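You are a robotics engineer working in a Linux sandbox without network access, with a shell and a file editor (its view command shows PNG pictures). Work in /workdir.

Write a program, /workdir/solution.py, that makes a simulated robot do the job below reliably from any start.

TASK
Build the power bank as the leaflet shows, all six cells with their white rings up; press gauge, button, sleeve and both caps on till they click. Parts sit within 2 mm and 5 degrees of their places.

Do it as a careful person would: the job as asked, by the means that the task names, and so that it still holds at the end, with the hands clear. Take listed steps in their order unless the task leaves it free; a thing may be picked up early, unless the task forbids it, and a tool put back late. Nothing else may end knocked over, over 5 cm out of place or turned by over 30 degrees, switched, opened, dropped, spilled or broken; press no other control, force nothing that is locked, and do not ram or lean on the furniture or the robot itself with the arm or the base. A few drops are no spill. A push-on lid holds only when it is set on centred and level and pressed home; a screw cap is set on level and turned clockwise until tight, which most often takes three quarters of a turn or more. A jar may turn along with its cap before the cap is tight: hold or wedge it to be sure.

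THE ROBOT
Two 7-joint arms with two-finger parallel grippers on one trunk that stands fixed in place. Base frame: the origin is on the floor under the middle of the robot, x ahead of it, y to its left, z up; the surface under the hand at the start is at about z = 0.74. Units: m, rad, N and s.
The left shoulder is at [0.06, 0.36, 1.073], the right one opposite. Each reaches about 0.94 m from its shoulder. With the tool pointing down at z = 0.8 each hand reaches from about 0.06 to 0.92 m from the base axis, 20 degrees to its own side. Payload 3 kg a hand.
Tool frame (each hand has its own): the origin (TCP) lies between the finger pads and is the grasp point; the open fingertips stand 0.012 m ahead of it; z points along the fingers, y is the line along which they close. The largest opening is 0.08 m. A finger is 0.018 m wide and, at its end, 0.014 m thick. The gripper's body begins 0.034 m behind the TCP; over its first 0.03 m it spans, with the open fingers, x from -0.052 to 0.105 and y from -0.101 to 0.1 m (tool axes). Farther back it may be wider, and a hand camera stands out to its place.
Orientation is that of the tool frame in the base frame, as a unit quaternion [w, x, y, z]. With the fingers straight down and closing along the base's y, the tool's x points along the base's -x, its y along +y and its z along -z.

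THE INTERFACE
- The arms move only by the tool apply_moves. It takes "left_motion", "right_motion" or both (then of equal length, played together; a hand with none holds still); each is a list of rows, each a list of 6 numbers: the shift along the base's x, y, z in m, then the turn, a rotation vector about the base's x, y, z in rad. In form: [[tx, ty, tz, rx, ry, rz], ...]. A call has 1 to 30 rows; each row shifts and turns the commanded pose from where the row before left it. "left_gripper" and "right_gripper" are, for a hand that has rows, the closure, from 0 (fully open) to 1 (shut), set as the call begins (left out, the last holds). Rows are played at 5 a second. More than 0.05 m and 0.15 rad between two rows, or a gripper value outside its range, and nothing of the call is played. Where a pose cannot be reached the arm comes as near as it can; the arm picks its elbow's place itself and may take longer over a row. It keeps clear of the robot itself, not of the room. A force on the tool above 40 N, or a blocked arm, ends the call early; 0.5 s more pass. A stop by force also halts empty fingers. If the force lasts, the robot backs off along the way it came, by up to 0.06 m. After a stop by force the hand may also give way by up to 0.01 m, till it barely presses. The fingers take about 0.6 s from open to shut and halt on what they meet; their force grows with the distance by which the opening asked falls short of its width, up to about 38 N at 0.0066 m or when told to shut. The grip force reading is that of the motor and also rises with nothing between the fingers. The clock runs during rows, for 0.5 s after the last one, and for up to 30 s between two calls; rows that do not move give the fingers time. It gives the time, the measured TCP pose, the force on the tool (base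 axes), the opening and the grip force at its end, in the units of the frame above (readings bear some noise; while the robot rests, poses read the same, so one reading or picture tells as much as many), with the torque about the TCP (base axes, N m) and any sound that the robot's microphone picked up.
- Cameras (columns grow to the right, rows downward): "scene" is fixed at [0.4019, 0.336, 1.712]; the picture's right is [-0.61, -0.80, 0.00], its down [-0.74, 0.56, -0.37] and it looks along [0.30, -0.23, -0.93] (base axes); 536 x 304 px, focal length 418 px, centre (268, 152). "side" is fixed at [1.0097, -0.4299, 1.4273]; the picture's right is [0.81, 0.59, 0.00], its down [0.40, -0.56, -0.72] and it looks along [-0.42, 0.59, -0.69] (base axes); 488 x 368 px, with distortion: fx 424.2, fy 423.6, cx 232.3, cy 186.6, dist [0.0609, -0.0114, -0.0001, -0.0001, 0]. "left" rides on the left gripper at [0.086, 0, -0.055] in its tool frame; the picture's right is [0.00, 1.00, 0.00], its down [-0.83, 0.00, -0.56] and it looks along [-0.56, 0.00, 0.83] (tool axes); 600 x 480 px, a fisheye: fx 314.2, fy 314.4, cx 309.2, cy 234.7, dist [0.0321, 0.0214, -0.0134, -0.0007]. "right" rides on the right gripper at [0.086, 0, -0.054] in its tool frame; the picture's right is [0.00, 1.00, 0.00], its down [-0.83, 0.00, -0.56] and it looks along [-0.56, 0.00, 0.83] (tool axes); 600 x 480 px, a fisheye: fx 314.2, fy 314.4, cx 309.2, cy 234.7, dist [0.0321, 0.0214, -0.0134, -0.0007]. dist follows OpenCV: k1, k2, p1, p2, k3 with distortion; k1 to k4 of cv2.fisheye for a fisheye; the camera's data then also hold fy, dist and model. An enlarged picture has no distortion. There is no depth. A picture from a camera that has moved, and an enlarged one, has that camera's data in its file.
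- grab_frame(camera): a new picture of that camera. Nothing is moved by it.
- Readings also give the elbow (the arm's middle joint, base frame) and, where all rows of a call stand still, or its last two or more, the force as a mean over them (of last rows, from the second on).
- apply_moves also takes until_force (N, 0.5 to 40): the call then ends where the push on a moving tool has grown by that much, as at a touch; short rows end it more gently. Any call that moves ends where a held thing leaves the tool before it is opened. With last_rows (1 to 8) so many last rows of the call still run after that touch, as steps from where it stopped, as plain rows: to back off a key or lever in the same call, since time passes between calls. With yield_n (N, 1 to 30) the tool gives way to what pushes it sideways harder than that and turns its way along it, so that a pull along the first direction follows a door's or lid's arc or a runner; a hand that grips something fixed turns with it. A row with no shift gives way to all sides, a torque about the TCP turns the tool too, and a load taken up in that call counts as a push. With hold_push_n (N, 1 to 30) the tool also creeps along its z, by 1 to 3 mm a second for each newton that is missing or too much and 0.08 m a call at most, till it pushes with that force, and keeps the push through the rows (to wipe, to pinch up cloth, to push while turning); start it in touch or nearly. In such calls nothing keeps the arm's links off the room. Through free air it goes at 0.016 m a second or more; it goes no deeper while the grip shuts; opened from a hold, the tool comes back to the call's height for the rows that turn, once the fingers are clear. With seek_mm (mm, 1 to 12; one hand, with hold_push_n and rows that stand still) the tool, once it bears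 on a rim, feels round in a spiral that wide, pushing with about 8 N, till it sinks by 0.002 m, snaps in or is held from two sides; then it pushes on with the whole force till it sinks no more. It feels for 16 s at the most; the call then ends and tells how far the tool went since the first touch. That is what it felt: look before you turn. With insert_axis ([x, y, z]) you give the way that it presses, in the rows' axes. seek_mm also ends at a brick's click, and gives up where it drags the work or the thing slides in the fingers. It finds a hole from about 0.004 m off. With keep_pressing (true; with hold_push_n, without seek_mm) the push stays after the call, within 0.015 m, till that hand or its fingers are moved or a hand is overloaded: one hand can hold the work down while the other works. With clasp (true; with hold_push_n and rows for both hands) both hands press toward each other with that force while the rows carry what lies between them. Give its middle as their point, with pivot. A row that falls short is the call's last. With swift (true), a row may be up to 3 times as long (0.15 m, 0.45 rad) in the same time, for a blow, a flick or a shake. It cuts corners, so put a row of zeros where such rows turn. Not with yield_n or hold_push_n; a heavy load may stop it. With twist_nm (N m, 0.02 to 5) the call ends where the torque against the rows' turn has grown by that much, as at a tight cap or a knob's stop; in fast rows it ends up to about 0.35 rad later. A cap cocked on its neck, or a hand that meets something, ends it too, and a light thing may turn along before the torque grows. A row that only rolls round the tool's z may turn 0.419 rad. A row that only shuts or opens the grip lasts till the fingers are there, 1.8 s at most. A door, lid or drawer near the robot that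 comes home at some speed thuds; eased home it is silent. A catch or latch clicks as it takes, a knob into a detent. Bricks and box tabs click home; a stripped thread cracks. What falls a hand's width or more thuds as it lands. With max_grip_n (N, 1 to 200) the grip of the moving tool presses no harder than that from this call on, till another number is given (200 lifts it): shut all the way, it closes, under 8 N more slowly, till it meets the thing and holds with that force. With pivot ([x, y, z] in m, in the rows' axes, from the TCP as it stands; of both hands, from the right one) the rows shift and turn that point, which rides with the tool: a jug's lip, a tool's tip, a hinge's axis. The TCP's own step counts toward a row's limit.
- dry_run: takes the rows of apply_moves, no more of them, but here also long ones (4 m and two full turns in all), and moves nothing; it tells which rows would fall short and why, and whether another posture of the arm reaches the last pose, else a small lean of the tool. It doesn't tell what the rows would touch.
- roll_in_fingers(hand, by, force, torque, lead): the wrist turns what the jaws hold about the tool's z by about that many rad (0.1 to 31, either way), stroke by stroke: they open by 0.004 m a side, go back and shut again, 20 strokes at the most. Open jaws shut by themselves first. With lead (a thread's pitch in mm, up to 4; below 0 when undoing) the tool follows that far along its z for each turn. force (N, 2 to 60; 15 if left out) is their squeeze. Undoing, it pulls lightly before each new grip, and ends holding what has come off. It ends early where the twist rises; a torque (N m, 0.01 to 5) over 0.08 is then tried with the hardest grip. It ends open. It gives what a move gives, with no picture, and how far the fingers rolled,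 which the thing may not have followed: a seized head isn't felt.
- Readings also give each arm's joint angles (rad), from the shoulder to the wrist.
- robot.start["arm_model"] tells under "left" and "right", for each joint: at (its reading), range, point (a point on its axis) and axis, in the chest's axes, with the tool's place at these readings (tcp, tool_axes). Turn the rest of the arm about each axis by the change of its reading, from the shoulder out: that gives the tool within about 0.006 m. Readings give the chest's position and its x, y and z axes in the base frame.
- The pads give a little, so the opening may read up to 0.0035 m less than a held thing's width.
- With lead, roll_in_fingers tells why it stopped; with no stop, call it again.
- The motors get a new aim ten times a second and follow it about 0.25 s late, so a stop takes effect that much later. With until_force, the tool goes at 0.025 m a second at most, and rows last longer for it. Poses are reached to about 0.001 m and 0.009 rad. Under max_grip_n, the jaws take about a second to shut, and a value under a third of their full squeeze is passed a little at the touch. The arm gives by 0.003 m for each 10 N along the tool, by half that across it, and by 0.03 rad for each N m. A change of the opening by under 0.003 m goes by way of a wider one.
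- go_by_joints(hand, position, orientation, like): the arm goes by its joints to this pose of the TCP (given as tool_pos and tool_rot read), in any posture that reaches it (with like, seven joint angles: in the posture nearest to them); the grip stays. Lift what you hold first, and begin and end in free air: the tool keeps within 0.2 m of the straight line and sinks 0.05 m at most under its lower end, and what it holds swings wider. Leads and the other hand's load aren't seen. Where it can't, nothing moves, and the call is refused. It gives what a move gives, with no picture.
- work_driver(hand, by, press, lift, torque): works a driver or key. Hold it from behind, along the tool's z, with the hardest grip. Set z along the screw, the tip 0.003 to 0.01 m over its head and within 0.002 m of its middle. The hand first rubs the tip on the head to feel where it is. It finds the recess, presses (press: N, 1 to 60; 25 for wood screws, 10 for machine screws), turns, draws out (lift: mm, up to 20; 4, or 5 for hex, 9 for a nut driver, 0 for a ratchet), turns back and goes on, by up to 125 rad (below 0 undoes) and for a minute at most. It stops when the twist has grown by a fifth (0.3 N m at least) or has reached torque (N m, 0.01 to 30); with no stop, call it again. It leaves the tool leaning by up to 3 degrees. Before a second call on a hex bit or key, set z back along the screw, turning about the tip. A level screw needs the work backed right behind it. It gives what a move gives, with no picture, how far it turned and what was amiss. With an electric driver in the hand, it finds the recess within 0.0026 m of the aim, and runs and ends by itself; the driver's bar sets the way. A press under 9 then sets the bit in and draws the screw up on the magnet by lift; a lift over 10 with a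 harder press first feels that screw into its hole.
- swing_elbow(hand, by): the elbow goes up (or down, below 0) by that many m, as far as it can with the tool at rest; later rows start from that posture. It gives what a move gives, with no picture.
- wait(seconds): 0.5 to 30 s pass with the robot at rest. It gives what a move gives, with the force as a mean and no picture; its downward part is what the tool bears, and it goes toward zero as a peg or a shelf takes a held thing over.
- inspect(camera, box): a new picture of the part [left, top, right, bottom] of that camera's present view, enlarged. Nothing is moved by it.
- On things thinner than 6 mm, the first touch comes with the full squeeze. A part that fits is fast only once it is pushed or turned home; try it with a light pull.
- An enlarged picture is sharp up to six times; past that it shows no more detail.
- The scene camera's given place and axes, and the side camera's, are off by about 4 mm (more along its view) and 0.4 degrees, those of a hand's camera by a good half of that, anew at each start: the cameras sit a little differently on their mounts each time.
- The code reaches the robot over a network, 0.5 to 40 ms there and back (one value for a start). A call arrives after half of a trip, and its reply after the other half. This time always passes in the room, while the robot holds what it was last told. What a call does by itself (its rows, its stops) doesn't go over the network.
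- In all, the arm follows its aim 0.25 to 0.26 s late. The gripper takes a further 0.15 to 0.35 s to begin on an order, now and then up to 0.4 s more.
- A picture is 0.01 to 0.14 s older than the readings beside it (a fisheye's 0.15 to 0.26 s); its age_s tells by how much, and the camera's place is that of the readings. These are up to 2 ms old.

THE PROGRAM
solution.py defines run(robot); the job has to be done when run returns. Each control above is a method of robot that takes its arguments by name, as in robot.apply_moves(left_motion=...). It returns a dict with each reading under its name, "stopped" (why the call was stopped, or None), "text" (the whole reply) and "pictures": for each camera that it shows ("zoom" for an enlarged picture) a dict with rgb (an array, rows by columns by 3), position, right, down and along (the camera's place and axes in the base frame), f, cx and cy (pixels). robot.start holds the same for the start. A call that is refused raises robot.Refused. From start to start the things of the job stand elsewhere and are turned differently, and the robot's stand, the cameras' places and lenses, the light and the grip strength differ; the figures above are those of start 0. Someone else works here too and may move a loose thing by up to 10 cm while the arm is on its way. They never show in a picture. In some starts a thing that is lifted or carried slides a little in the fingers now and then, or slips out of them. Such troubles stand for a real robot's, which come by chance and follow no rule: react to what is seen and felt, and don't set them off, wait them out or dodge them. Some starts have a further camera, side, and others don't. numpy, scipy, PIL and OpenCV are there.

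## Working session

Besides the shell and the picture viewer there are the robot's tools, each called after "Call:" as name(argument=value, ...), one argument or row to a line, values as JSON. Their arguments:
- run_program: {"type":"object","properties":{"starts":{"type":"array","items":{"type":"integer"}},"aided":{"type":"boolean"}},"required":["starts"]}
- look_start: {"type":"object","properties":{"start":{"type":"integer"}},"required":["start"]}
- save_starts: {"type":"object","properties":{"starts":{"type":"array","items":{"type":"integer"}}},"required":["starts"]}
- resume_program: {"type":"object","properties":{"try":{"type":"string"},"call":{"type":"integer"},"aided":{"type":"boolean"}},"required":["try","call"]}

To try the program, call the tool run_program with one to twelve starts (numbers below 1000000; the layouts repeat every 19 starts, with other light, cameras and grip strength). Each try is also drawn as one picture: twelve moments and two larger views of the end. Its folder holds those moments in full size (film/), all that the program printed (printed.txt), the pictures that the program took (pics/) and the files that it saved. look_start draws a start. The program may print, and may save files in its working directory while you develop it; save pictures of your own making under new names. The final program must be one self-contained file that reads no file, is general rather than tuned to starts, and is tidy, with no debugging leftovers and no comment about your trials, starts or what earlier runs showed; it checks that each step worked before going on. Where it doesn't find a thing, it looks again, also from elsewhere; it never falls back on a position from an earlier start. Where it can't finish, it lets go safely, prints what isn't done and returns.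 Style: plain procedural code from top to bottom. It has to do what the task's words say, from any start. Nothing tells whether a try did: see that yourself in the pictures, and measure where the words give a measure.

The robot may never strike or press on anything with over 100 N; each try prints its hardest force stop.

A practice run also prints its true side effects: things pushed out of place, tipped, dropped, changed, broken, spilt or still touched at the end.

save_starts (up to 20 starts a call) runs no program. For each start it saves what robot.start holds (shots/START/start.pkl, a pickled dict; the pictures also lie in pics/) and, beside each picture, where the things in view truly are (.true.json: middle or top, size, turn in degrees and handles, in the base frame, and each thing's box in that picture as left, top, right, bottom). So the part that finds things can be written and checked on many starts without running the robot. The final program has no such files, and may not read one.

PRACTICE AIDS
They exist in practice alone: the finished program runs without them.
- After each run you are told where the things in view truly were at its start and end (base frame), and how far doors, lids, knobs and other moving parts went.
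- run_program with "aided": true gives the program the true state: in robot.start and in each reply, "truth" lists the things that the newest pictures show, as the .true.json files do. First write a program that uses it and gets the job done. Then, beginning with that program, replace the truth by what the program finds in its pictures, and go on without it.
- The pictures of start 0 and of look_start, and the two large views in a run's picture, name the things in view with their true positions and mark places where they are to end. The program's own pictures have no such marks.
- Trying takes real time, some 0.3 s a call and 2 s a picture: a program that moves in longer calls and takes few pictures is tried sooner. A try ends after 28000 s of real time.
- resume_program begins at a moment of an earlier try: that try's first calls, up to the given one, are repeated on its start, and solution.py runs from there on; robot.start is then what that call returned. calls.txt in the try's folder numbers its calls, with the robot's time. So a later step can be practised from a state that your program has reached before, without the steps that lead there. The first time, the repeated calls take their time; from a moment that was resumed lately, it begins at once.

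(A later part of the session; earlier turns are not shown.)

```bash
cd /workdir && wc -l src/*.py && cat src/p7*.py
```

```text
   101 src/p1_geometry.py
   203 src/p2_shapes.py
   258 src/p3_arms.py
   261 src/p4_fit.py
   418 src/p5_find.py
   340 src/p6_plan.py
   434 src/p7_act.py
   158 src/p8_run.py
  2173 total
# ---------------------------------------------------------------- moving things

def things_at_rest():
    return without(STATE["things"], STATE["held"] and STATE["held"]["thing"])


def carried_points(hand, opening):
    """Points on the gripper and on what it holds, each with the room that it needs on the way."""
    gap, held = float(reading(hand, "finger_gap")), STATE["held"]
    points = gripper_points(min(gap, opening or gap), abs(gap - (opening or gap)) / 2)[:, :3]
    if held:
        points = np.vstack([points, out_of(held["grip"], held["thing"]["shape"]["cloud"])])
    return np.c_[points, np.full(len(points), 14 * MM)]


def shortfall(hand, frames, opening=None):
    """How much higher each of these tool poses has to be for the arm, with what it holds, to pass over everything."""
    maps = obstacles(things_at_rest())
    return -np.minimum(headroom(maps[PASSING], frames, carried_points(hand, opening)), wrist_room(hand, frames, maps))


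def travel(hand, goal, opening=None):
    """Goes to a pose, no higher than is needed to pass over everything; with a load it goes slowly and keeps low."""
    start, loaded = STATE["aim"][hand], bool(STATE["held"])
    frames = np.array([start] + between(hand, start, goal, 0.02, 0.12))
    if loaded:
        frames[:, 2, 3] = min(start[2, 3], goal[2, 3])
    needed = maximum_filter1d(frames[:, 2, 3] + shortfall(hand, frames, opening), 5)
    needed = np.minimum(np.maximum.accumulate(needed), np.maximum.accumulate(needed[::-1])[::-1])
    frames[:, 2, 3] = np.maximum(frames[:, 2, 3], needed)
    if loaded and start[2, 3] > frames[0, 2, 3]:
        frames[:4, 2, 3] = np.maximum(frames[:4, 2, 3], start[2, 3] - 0.02 * np.arange(len(frames[:4])))
    if frames[0, 2, 3] > start[2, 3] + MM:
        move(hand, [[frames[0]]], 0.025)
    descends = frames[-1, 2, 3] > goal[2, 3] + MM
    across = list(frames[1:] if loaded else frames[:0:-2][::-1])
    move(hand, [across] if descends and loaded else [across, [goal]], 0.03 if loaded else 0.045, opening)
    if descends and loaded:
        move(hand, [[goal]], 5 * MM, until_force=6)


def go_home(hand):
    """Takes an arm back to its waiting place, and into its usual posture."""
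    if not is_at(hand, HOME[hand], 0.02, 0.2):
        try:
            travel(hand, HOME[hand])
        except Trouble:
            play(hand, [[0, 0, 0.02, 0, 0, 0]] * int(max(1.0 - tool(hand)[2, 3], 0.02) / 0.02))
    if winding(hand) > 0.5 or not is_at(hand, HOME[hand], 0.02, 0.2):
        unwind(hand)


def use(hand):
    """Sends the other arm out of the way, and brings this one into its usual posture if it is far from that."""
    go_home(other(hand))
    if winding(hand) > 1.8:
        go_home(hand)
    STATE["hand"] = hand


def viewpoint(hand, thing, rotations, slants):
    """The first tool pose in easy reach from which the camera sees the thing at one of these slants, or None."""
    frames = np.array([pose(middle(thing) + rotation @ ((0.135 + 1.2 * thing["shape"]["radius"]) * np.array(
        [np.sin(slant), 0, -np.cos(slant)]) - STATE["mount"][hand][:3, 3]), rotation) for rotation in rotations for slant in slants])
    rises = np.maximum(shortfall(hand, frames), 0)
    frames[:, 2, 3] += rises
    return next(iter(frames[(rises < 0.1) & (strain(hand, frames) < 1)]), None)


def go_over(hand, thing, frame, opening=None):
    """Goes where the camera looks down on the thing, with the tool turned as in that pose."""
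    goal = viewpoint(hand, thing, [frame[:3, :3]], (0.2, 0.3, 0.4, 0.5, 0.1))
    travel(hand, shifted(frame, 0.07 * UP) if goal is None else goal, opening)


def grip_frame(plan):
    return plan["thing"]["pose"] @ plan["spin"] @ plan["grip"]["tool"]


def floor_under(thing):
    return heights_at(ground([each for each in STATE["things"] if "tray" in each["name"]]), middle(thing))


def examine(hand, thing):
    """Looks closely at a thing, from where the hand is and if need be from the side, and corrects its pose."""
    things, views, before = STATE["things"], [look(hand, [thing], 14 * MM)], middle(thing)
    score = locate(thing, views, (7, 4, 2, 1), things, NEAR)
    askew = not thing["flat"] or tilt_of(thing["pose"]) > 0.1
    if askew and thing["shape"]["half"].min() < 15 * MM or score < 0.5 or thing["name"] == "dust cap":
        lean, yaw = tool_angles(hand, tool(hand))
        aside = viewpoint(hand, thing, [turn(lean) @ yawed(yaw + twist) @ DOWN for twist in (1.3, -1.3, 0.7, -0.7)], (0.55, 0.7))
        if aside is not None:
            travel(hand, aside)
            views.append(look(hand, [thing], 14 * MM))
        score = locate(thing, views, (7, 4, 2, 1), things)
    if thing["shape"]["radius"] < 0.02 and (score < 0.6 or not thing["flat"]):
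        place, floor = np.r_[middle(thing)[:2], 0], floor_under(thing)
        choose_pose(thing, [shifted(resting(thing["name"], yawed(yaw) @ turn(np.radians([*rest, 0])), floor)["pose"], place)
                            for rest in KINDS[thing["name"]][3] for yaw in np.arange(12) * np.pi / 6], views, (5, 2.5, 1), things)
        score = locate(thing, views, (4, 2, 1), things)
    tell_sides(thing, views, (2, 1), things)
    if score < 0.3:
        STATE["unsure"] = True
        STATE["mistakes"].append((thing["name"], before))
        raise Trouble(f"the {thing['name']} is not where it was")
    thing["views"] = views


def examine_anyhow(thing):
    """Looks closely at a thing with the nearer hand, turned in any way that suits the arm."""
    hand = min(HANDS, key=lambda each: norm(middle(thing) - SHOULDER[each]))
    use(hand)
    out = unit((middle(thing) - SHOULDER[hand]) * [1, 1, 0])
    goal = viewpoint(hand, thing, [turn(np.cross(out, UP) * lean) @ yawed(np.arctan2(out[1], out[0]) + twist) @ DOWN
                                   for lean in (0, 0.3, 0.6) for twist in (0, -0.7, 0.7)], (0.3, 0.5))
    if goal is None:
        raise Trouble(f"the {thing['name']} is out of reach")
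    travel(hand, goal)
    examine(hand, thing)


def approach_way(frame):
    """The most upright direction along which open fingers leave a grip."""
    return unit(UP - frame[:3, 1] * frame[2, 1])


def tips_below(frame, width, thing):
    """How far the fingertips reach down past the lowest point of the thing."""
    return cloud(thing)[:, 2].min() - out_of(frame, gripper_points(width, 0)[:, :3])[:, 2].min()


def take(plan):
    """Grips the thing of a plan and lifts it a little; a board's thin edges are gripped gently, lest they bite into the pads."""
    hand, thing, width = plan["hand"], plan["thing"], plan["grip"]["width"]
    frame = grip_frame(plan)
    hover = max(cloud(thing)[:, 2].max() - frame[2, 3] + 22 * MM, 10 * MM)
    travel(hand, shifted(frame, hover * approach_way(frame)), opening_for(width, plan["margin"]))
    views, close = thing.pop("views"), look(hand, [thing])
    locate(thing, views + [close], (3, 1.5, 0.8), STATE["things"], NEAR)
    radii, slack = ((1.5, 0.8), STEADY) if thing["flat"] else ((3, 1.5, 0.8), NEAR)
    if refine([thing], [close], radii, STATE["things"], slack) < 0.25:
        STATE["unsure"] = True
        raise Trouble(f"the {thing['name']} has moved")
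    frame = grip_frame(plan)
    shallow = headroom(ground(without(STATE["things"], thing)), frame[None], gripper_points(width, 0))[0] < 0.8 * MM \
        or thing["shape"]["height"] < 2 * MM and tips_below(frame, width, thing) < MM
    just_over = shifted(frame, (hover - 7 * MM) * approach_way(frame))
    move(hand, [[shifted(frame, hover * approach_way(frame)), just_over]], 5 * MM, until_force=6)
    settle(hand, just_over, 1.2 * MM, 2 * MM)
    move(hand, [[shifted(frame, 1.5 * MM * UP)]], 5 * MM, until_force=6)
    settle(hand, shifted(frame, shallow * MM * UP), 0.7 * MM, 0.6 * MM)
    if shallow:
        lower(hand, 3 * MM, 2, 0.5 * MM)
    by_thin_edges = thing["name"] in ("green", "yellow", "blue") and width > 0.04
    send(hand, [STILL] * (5 + 3 * by_thin_edges), opening=0, max_grip_n=20 if by_thin_edges else 200)
    gap = float(reading(hand, "finger_gap"))
    if not max(width - 4.5 * MM, MM) < gap < np.ptp(into(frame, cloud(thing))[:, 1]) + 2 * MM:
        send(hand, [STILL] * 4, opening=opening_for(width, plan["margin"]))
        STATE["unsure"] = True
        raise Trouble(f"the fingers missed the {thing['name']}")
    off = inverse(tool(hand)) @ frame
    grip = pose(off[:3, 3] * [1, 0, 1], turn(rotvec(off[:3, :3]) * [0, 1, 0])) @ inverse(plan["grip"]["tool"])
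    STATE["held"] = {"hand": hand, "thing": thing, "grip": grip, "width": max(width, gap), "up": frame[2, :3]}
    move(hand, [[shifted(STATE["aim"][hand], 12 * MM * UP)]], 6 * MM)
    if "seat" not in plan and thing["shape"]["radius"] > 0.03:
        check_grip(look(hand, [thing], 10 * MM), (2, 1, 0.5))
        if norm(rotvec((STATE["held"]["grip"] @ inverse(grip))[:3, :3])) > 0.17:
            STATE["held"]["grip"] = grip
            lower(hand, 11 * MM, 3, 2 * MM)
            let_go(hand, plan["margin"])
            raise Trouble(f"the {thing['name']} swings in the fingers")


def check_grip(view, radii):
    """Finds how the held thing sits in the fingers: as it did, unless the view clearly shows that it has slid."""
    held, frame = STATE["held"], view["tool"]
    kept, slid, sunk = [dict(held["thing"], pose=shifted(frame @ held["grip"], -depth * UP)) for depth in (0, 0, 11 * MM)]
    others, slack = things_at_rest(), IN_GRIP * np.repeat([1, min(1, kept["shape"]["radius"] / 0.04) ** 2], 3)
    if kept["name"] == "dust cap":
        slack[2] = 0.05 * MM
    kept_score = refine([kept], [view], radii, others, slack, frame[:3, :3])
    slid_score, slid = max([(refine([each], [view], (7, 4, *radii), others, SLID, frame[:3, :3], tries=150), each)
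                            for each in [slid, sunk][:1 + (kept["shape"]["height"] > 0.03)]], key=lambda fit: fit[0])
    swung = norm(rotvec((inverse(kept["pose"]) @ slid["pose"])[:3, :3]))
    share = 0.8 if swung < 0.2 else 0.5 if swung < 0.35 or kept["shape"]["radius"] > 0.02 else 0.0
    has_slid = kept_score < share * slid_score and (slid_score - kept_score) * np.sqrt(slid["marks"]) > 2.2
    held["thing"]["pose"] = (slid if has_slid else kept)["pose"]
    held["grip"] = inverse(frame) @ held["thing"]["pose"]


def let_go(hand, margin):
    """Opens the fingers by that margin and draws them back."""
    held, STATE["held"] = STATE["held"], None
    send(hand, [STILL] * 5, opening=opening_for(held["width"], margin))
    frame = tool(hand)
    rise = max(cloud(held["thing"])[:, 2].max() - frame[2, 3] + 22 * MM, 10 * MM)
    move(hand, [[shifted(frame, rise * approach_way(frame))]], 0.01)


def set_down(goal, margin):
    """Sets the held thing down in that pose on the table."""
    held = STATE["held"]
    hand, thing = held["hand"], held["thing"]
    travel(hand, shifted(goal @ inverse(held["grip"]), 0.02 * UP))
    check_grip(look(hand, [thing], 10 * MM), (2, 1, 0.5))
    frame = goal @ inverse(held["grip"])
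    frame[2, 3] += max(tips_below(frame, held["width"], dict(thing, pose=goal)), 0)
    move(hand, [[shifted(frame, 0.02 * UP)]], 4 * MM, until_force=4)
    if not lower(hand, 16 * MM, 4, 4 * MM):
        lower(hand, 7 * MM, 2.5)
    if tool(hand)[2, 3] > frame[2, 3] + 2.5 * MM:
        STATE["mistakes"].append(("place", goal[:3, 3]))
        raise Trouble(f"something is in the way of the {thing['name']}")
    thing["pose"] = shifted(goal, (tool(hand) - frame)[:3, 3] * [1, 1, 0])
    let_go(hand, margin)
    thing["pose"] = settled(thing, thing["pose"])["pose"]


# ---------------------------------------------------------------- putting parts together

def fit_stack(names, views, radii, slack):
    """Fits the named members of the stack to the views; the others move along."""
    group = [thing for thing in STATE["stack"] if names is None or thing["name"] in names]
    before = group[0]["pose"]
    score = refine(group, views, radii, STATE["things"], slack, tries=80)
    for thing in without(STATE["stack"], *group):
        thing["pose"] = group[0]["pose"] @ inverse(before) @ thing["pose"]
    return score


def check_leeway(step, plan):
    slid = STATE["held"]["grip"] @ plan["grip"]["tool"]
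    if norm(slid[:3, 3]) > step["leeway"] or norm(rotvec(slid[:3, :3])) > 0.2:
        raise Trouble(f"the {step['name']} has slid in the fingers")


def aim(step, plan):
    """Brings the held part close over its seat, looks at both, and gives the tool's pose with the part seated."""
    hand, thing, held, base = plan["hand"], plan["thing"], STATE["held"], member(step["base"])
    go_over(hand, base, base["pose"] @ plan["seat"] @ inverse(held["grip"]))
    check_grip(look(hand, [thing], 10 * MM), (2, 1, 0.5, 0.3))
    check_leeway(step, plan)
    if fit_stack(None, [look(hand, STATE["stack"], 10 * MM)], (7, 4, 2, 1), LEVEL) < 0.3:
        STATE["unsure"] = True
        raise Trouble("the power bank is not where it was")
    seated = base["pose"] @ plan["seat"] @ inverse(held["grip"])
    travel(hand, shifted(seated, (step["clear"] + 7 * MM) * UP))
    for height in sorted({step["clear"], step["mouth"]}, reverse=True):
        move(hand, [[shifted(seated, (height + 7 * MM) * UP)]], 5 * MM, until_force=5)
        view = look(hand, [thing, *[each for each in STATE["stack"] if each["name"] in step["guides"]]])
        check_grip(view, (1.5, 0.7, 0.3))
        check_leeway(step, plan)
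        fit_stack(step["guides"], [view], (2, 1.2, 0.7, 0.3), STEADY)
        seated = base["pose"] @ plan["seat"] @ inverse(held["grip"])
    return seated


def rub(hand, seated):
    """Slides the part lightly over its seat in a widening spiral, turning it a little to and fro, till it sinks."""
    frames = [pose(seated[:3, 3] + yawed(25 * share)[0] * share * 2.4 * MM, yawed(0.012 * np.sin(0.9 * number)) @ seated[:3, :3])
              for number, share in enumerate(np.sqrt(np.arange(72) / 72))]
    height = tool(hand)[2, 3]
    for first in range(0, len(frames), 6):
        if tool(hand)[2, 3] > height - 0.8 * MM:
            send(hand, np.array(rows_through(tool(hand), frames[first:first + 6])) * [1, 1, 0, 0, 0, 1], hold_push_n=2)
            STATE["aim"][hand] = tool(hand)


def feel_in(step, hand, seated, spread):
    """Touches down at a few spots within that spread, and rubs round at the last; tells whether the part has sunk in."""
    spots, snaps, left = grid(np.arange(-30, 31), np.arange(-30, 31)) * 0.1 * MM, STATE["snaps"], step["mouth"]
    belief = np.exp(-0.5 * (norm(spots) / spread) ** 2)
    for attempt in range(4):
        spot = spots[np.argmax(cv2.GaussianBlur(belief.reshape(61, 61), (0, 0), 4))]
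        start, top = STATE["aim"][hand], shifted(seated, [*spot, min(left, step["mouth"]) + 2 * MM])
        send(hand, rows_through(start, [shifted(start, max(top[2, 3] - start[2, 3], 0) * UP), top, top]))
        lower(hand, tool(hand)[2, 3] - seated[2, 3] + 1.7 * MM - step["rest"], 4)
        on_rim = max(step["mouth"] - 1.8 * MM, step["sunk"]) < tool(hand)[2, 3] - seated[2, 3] < step["mouth"] + 2.5 * MM
        if attempt == 3 and STATE["snaps"] == snaps and on_rim:
            rub(hand, seated)
        left = tool(hand)[2, 3] - seated[2, 3]
        if STATE["snaps"] == snaps and left < step["mouth"] - 0.8 * MM and (step["clicks"] or left > step["rest"] + 0.8 * MM):
            bear_down(hand, step["push"], seated[2, 3] + step["rest"])
            left = tool(hand)[2, 3] - seated[2, 3]
        if STATE["snaps"] > snaps or left < step["sunk"]:
            for each in STATE["stack"] if attempt == 3 else []:
                each["pose"] = shifted(each["pose"], (tool(hand) - seated)[:3, 3] * [0.7, 0.7, 0])
            return True
        belief *= 1 - 0.8 * np.exp(-0.5 * (norm(spots - (tool(hand) - seated)[:2, 3]) / (0.35 * MM)) ** 2)
    move(hand, [[shifted(tool(hand), (step["clear"] + 7 * MM - left) * UP)]], 5 * MM)
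    return False


def over_part(hand, goal, tips, yaws):
    """The tool pose nearest to the present one with the fingertips at that height (mm) over a part's seat."""
    frames = [goal @ upright_grip(0, 0, tips, yaw, 0)["tool"] for yaw in yaws]
    return max(frames, key=lambda frame: frame[:3, 0] @ tool(hand)[:3, 0] + 3 * (strain(hand, frame) < 1))


def press_home(hand, thing, goal, force, taps=0):
    """Presses on the middle of a part with the fingertips till it clicks, and gives the height of its top.

    First come so many taps, which suit a cap, since under a slow push it may catch before it is flush; then a slow
    push up to that force.
    """
    frame, snaps = over_part(hand, goal, thing["shape"]["height"] / MM, (90, 270)), STATE["snaps"]
    travel(hand, shifted(frame, 0.012 * UP))
    send(hand, [STILL] * 5, opening=0.035 if thing["name"] in ("grey", "red", "blue", "sleeve") else 0.0)
    for number in range(taps):
        if number and STATE["snaps"] == snaps:
            aside = yawed(2.4 * number)[0] * 2 * MM + 0.012 * UP
            send(hand, [[*(frame[:3, 3] + aside - STATE["aim"][hand][:3, 3]), 0, 0, 0], STILL])
        if STATE["snaps"] == snaps:
            under = frame[:3, 3] - (4.5 + 0.25 * number) * MM * UP
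            send(hand, [[*(under - tool(hand)[:3, 3]), 0, 0, 0], STILL, STILL])
    if not taps:
        lower(hand, 0.015, 3, 1.5 * MM)
    height = tool(hand)[2, 3]
    if STATE["snaps"] == snaps and height < frame[2, 3] + 7 * MM:
        bear_down(hand, force, frame[2, 3] - 3 * MM)
    move(hand, [[shifted(frame, 0.02 * UP)]], 0.01)
    return height - 12 * MM


def square_up(hand, thing, goal, height):
    """Closes the fingers, just over the foot's rim, on a board that has caught on it, one way and then the other."""
    for yaws, half in zip(((90, 270), (0, 180)), thing["shape"]["half"]):
        frame = over_part(hand, goal, height / MM + 0.4, yaws)
        travel(hand, shifted(frame, 0.012 * UP), 2 * half + 10 * MM)
        move(hand, [[shifted(frame, MM * UP)]], 4 * MM, until_force=4)
        settle(hand, frame, 0.25 * MM, 0.25 * MM)
        send(hand, [STILL] * 5, opening=2 * half - 1.5 * MM)
        send(hand, [STILL] * 5, opening=2 * half + 10 * MM)
        move(hand, [[shifted(frame, 0.015 * UP)]], 0.01)


def sits_right(step, plan):
    """Looks at a part from two places and tells whether it sits in its seat."""
    hand, thing, base = plan["hand"], plan["thing"], member(step["base"])
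    views = [look(hand, [thing, base])]
    go_over(hand, thing, tool(hand), None if reading(hand, "finger_gap") > 5 * MM else 0.04)
    views.append(look(hand, [thing, base]))
    thing["pose"] = base["pose"] @ plan["seat"]
    STATE["stack"].append(thing)
    fit_stack(None, views, (3, 1.5, 0.8), (1.5 * MM, 1.5 * MM, *LEVEL[2:5], 0.03))
    STATE["stack"].pop()
    goal, free = thing["pose"], dict(thing)
    seated_score = refine([thing], views, (1.5, 0.8, 0.6), STATE["things"], STEADY)
    free_score = refine([free], views, (7, 4, 1.5, 0.8, 0.6), without(STATE["things"], thing), ASKEW, tries=150)
    rise = np.max(corners(free)[:, 2] - corners(thing)[:, 2])
    if seated_score > 0.2 and (seated_score > 0.8 * free_score or (rise < 1.8 * MM and norm(middle(free) - middle(thing)) < 2 * MM)):
        return True
    thing["pose"] = free["pose"] if free_score > 0.2 else goal
    return False


def open_joints():
    """How many of the joints in the stack have not snapped together, or have popped apart since."""
    return sum(bool(each["step"].get("clicks")) for each in STATE["stack"]) - STATE["snaps"] + STATE["pops"]


def grip_sleeve(hand, tips, yaws, push=0.0, lift=0.0):
    """Grips the sleeve with the fingertips at that height (mm); unless it snaps, lifts it so far and pushes it down."""
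    frame, snaps = over_part(hand, member("sleeve")["pose"], tips, yaws), STATE["snaps"]
    above, opening = shifted(frame, (110 - tips) * MM * UP), 0.066 if 90 in yaws else 0.08
    travel(hand, above, opening)
    move(hand, [[STATE["aim"][hand]], [frame]], 8 * MM, until_force=5)
    send(hand, [STILL] * 7, opening=0)
    if push and STATE["snaps"] == snaps:
        send(hand, [[0, 0, lift, 0, 0, 0], STILL, STILL])
        bear_down(hand, push)
    send(hand, [STILL] * 5, opening=opening)
    move(hand, [[above]], 0.012)
    STATE["popped"] &= STATE["snaps"] == snaps


def level_top_cap(hand):
    """Presses the top cap flush; if it has caught too high, squeezes the sleeve round it till it pops free."""
    cap = member("top cap")
    flush = floor_under(cap) + 88.4 * MM
    for _ in range(2):
        if press_home(hand, cap, cap["pose"], 0, 1) < flush or open_joints() == 0:
            return
        if STATE["popped"]:
            grip_sleeve(hand, 55, (90, 270), 9)
        before = open_joints()
        for number in range(20):
            if open_joints() == before > 0:
                grip_sleeve(hand, 66, ((90, 270), (0, 180))[number % 2])
    press_home(hand, cap, cap["pose"], 0, 1)


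def close_joints(hand):
    """Snaps together what hasn't clicked yet, and what a push has popped apart; most likely that is the sleeve."""
    names, last = [each["name"] for each in STATE["stack"]], STATE["stack"][-1]
    for attempt in range(9):
        if open_joints() > 0 and "sleeve" in names and (STATE["popped"] or attempt > 2):
            grip_sleeve(hand, 55, (90, 270), 9, 3 * MM * (attempt % 4 == 3))
        if open_joints() > 0 and "dust cap" in names and attempt in (1, 5):
            level_top_cap(hand)
        if open_joints() > STATE["popped"] * (attempt % 2 == 0) and attempt < 7:
            press_home(hand, last, last["pose"], 18 + attempt, 10 * ("cap" in last["name"] and attempt % 3 > 0))
    if open_joints() > 0:
        print("Not done: a joint has not clicked.")
    STATE.update(snaps=STATE["snaps"] + open_joints(), popped=False)


def insert(step, plan):
    """Puts the held part into its seat, presses it home if it has to click, and checks it."""
    hand, thing, base = plan["hand"], plan["thing"], member(step["base"])
    snaps = STATE["snaps"]
    if step["sunk"]:
        if not any(feel_in(step, hand, aim(step, plan), spread * MM) for spread in (0.6, 0.9, 1.2)):
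            raise Trouble(f"the {thing['name']} doesn't go in")
    else:
        seated = aim(step, plan)
        seated[2, 3] = corners(base)[:, 2].max() + 12.6 * MM
        move(hand, [[shifted(seated, MM * UP)]], 3 * MM, until_force=4)
        settle(hand, seated, 0.25 * MM, 0.45 * MM)
    let_go(hand, TIGHT if thing["name"] == "cell" else ROOMY)
    for attempt in range(3):
        if attempt and not step["sunk"]:
            square_up(hand, thing, base["pose"] @ plan["seat"], step["mouth"])
        elif (attempt or step["clicks"]) and STATE["snaps"] == snaps:
            press_home(hand, thing, base["pose"] @ plan["seat"], (16 if step["clicks"] else 7) + 3 * attempt,
                       10 * ("cap" in thing["name"] and not attempt))
        right = sits_right(step, plan)
        if right or step["clicks"] and STATE["snaps"] > snaps:
            thing.update(step=step, pose=thing["pose"] if right else base["pose"] @ plan["seat"])
            STATE["stack"].append(thing)
            return close_joints(hand)
    raise Trouble(f"the {thing['name']} doesn't sit right")
```

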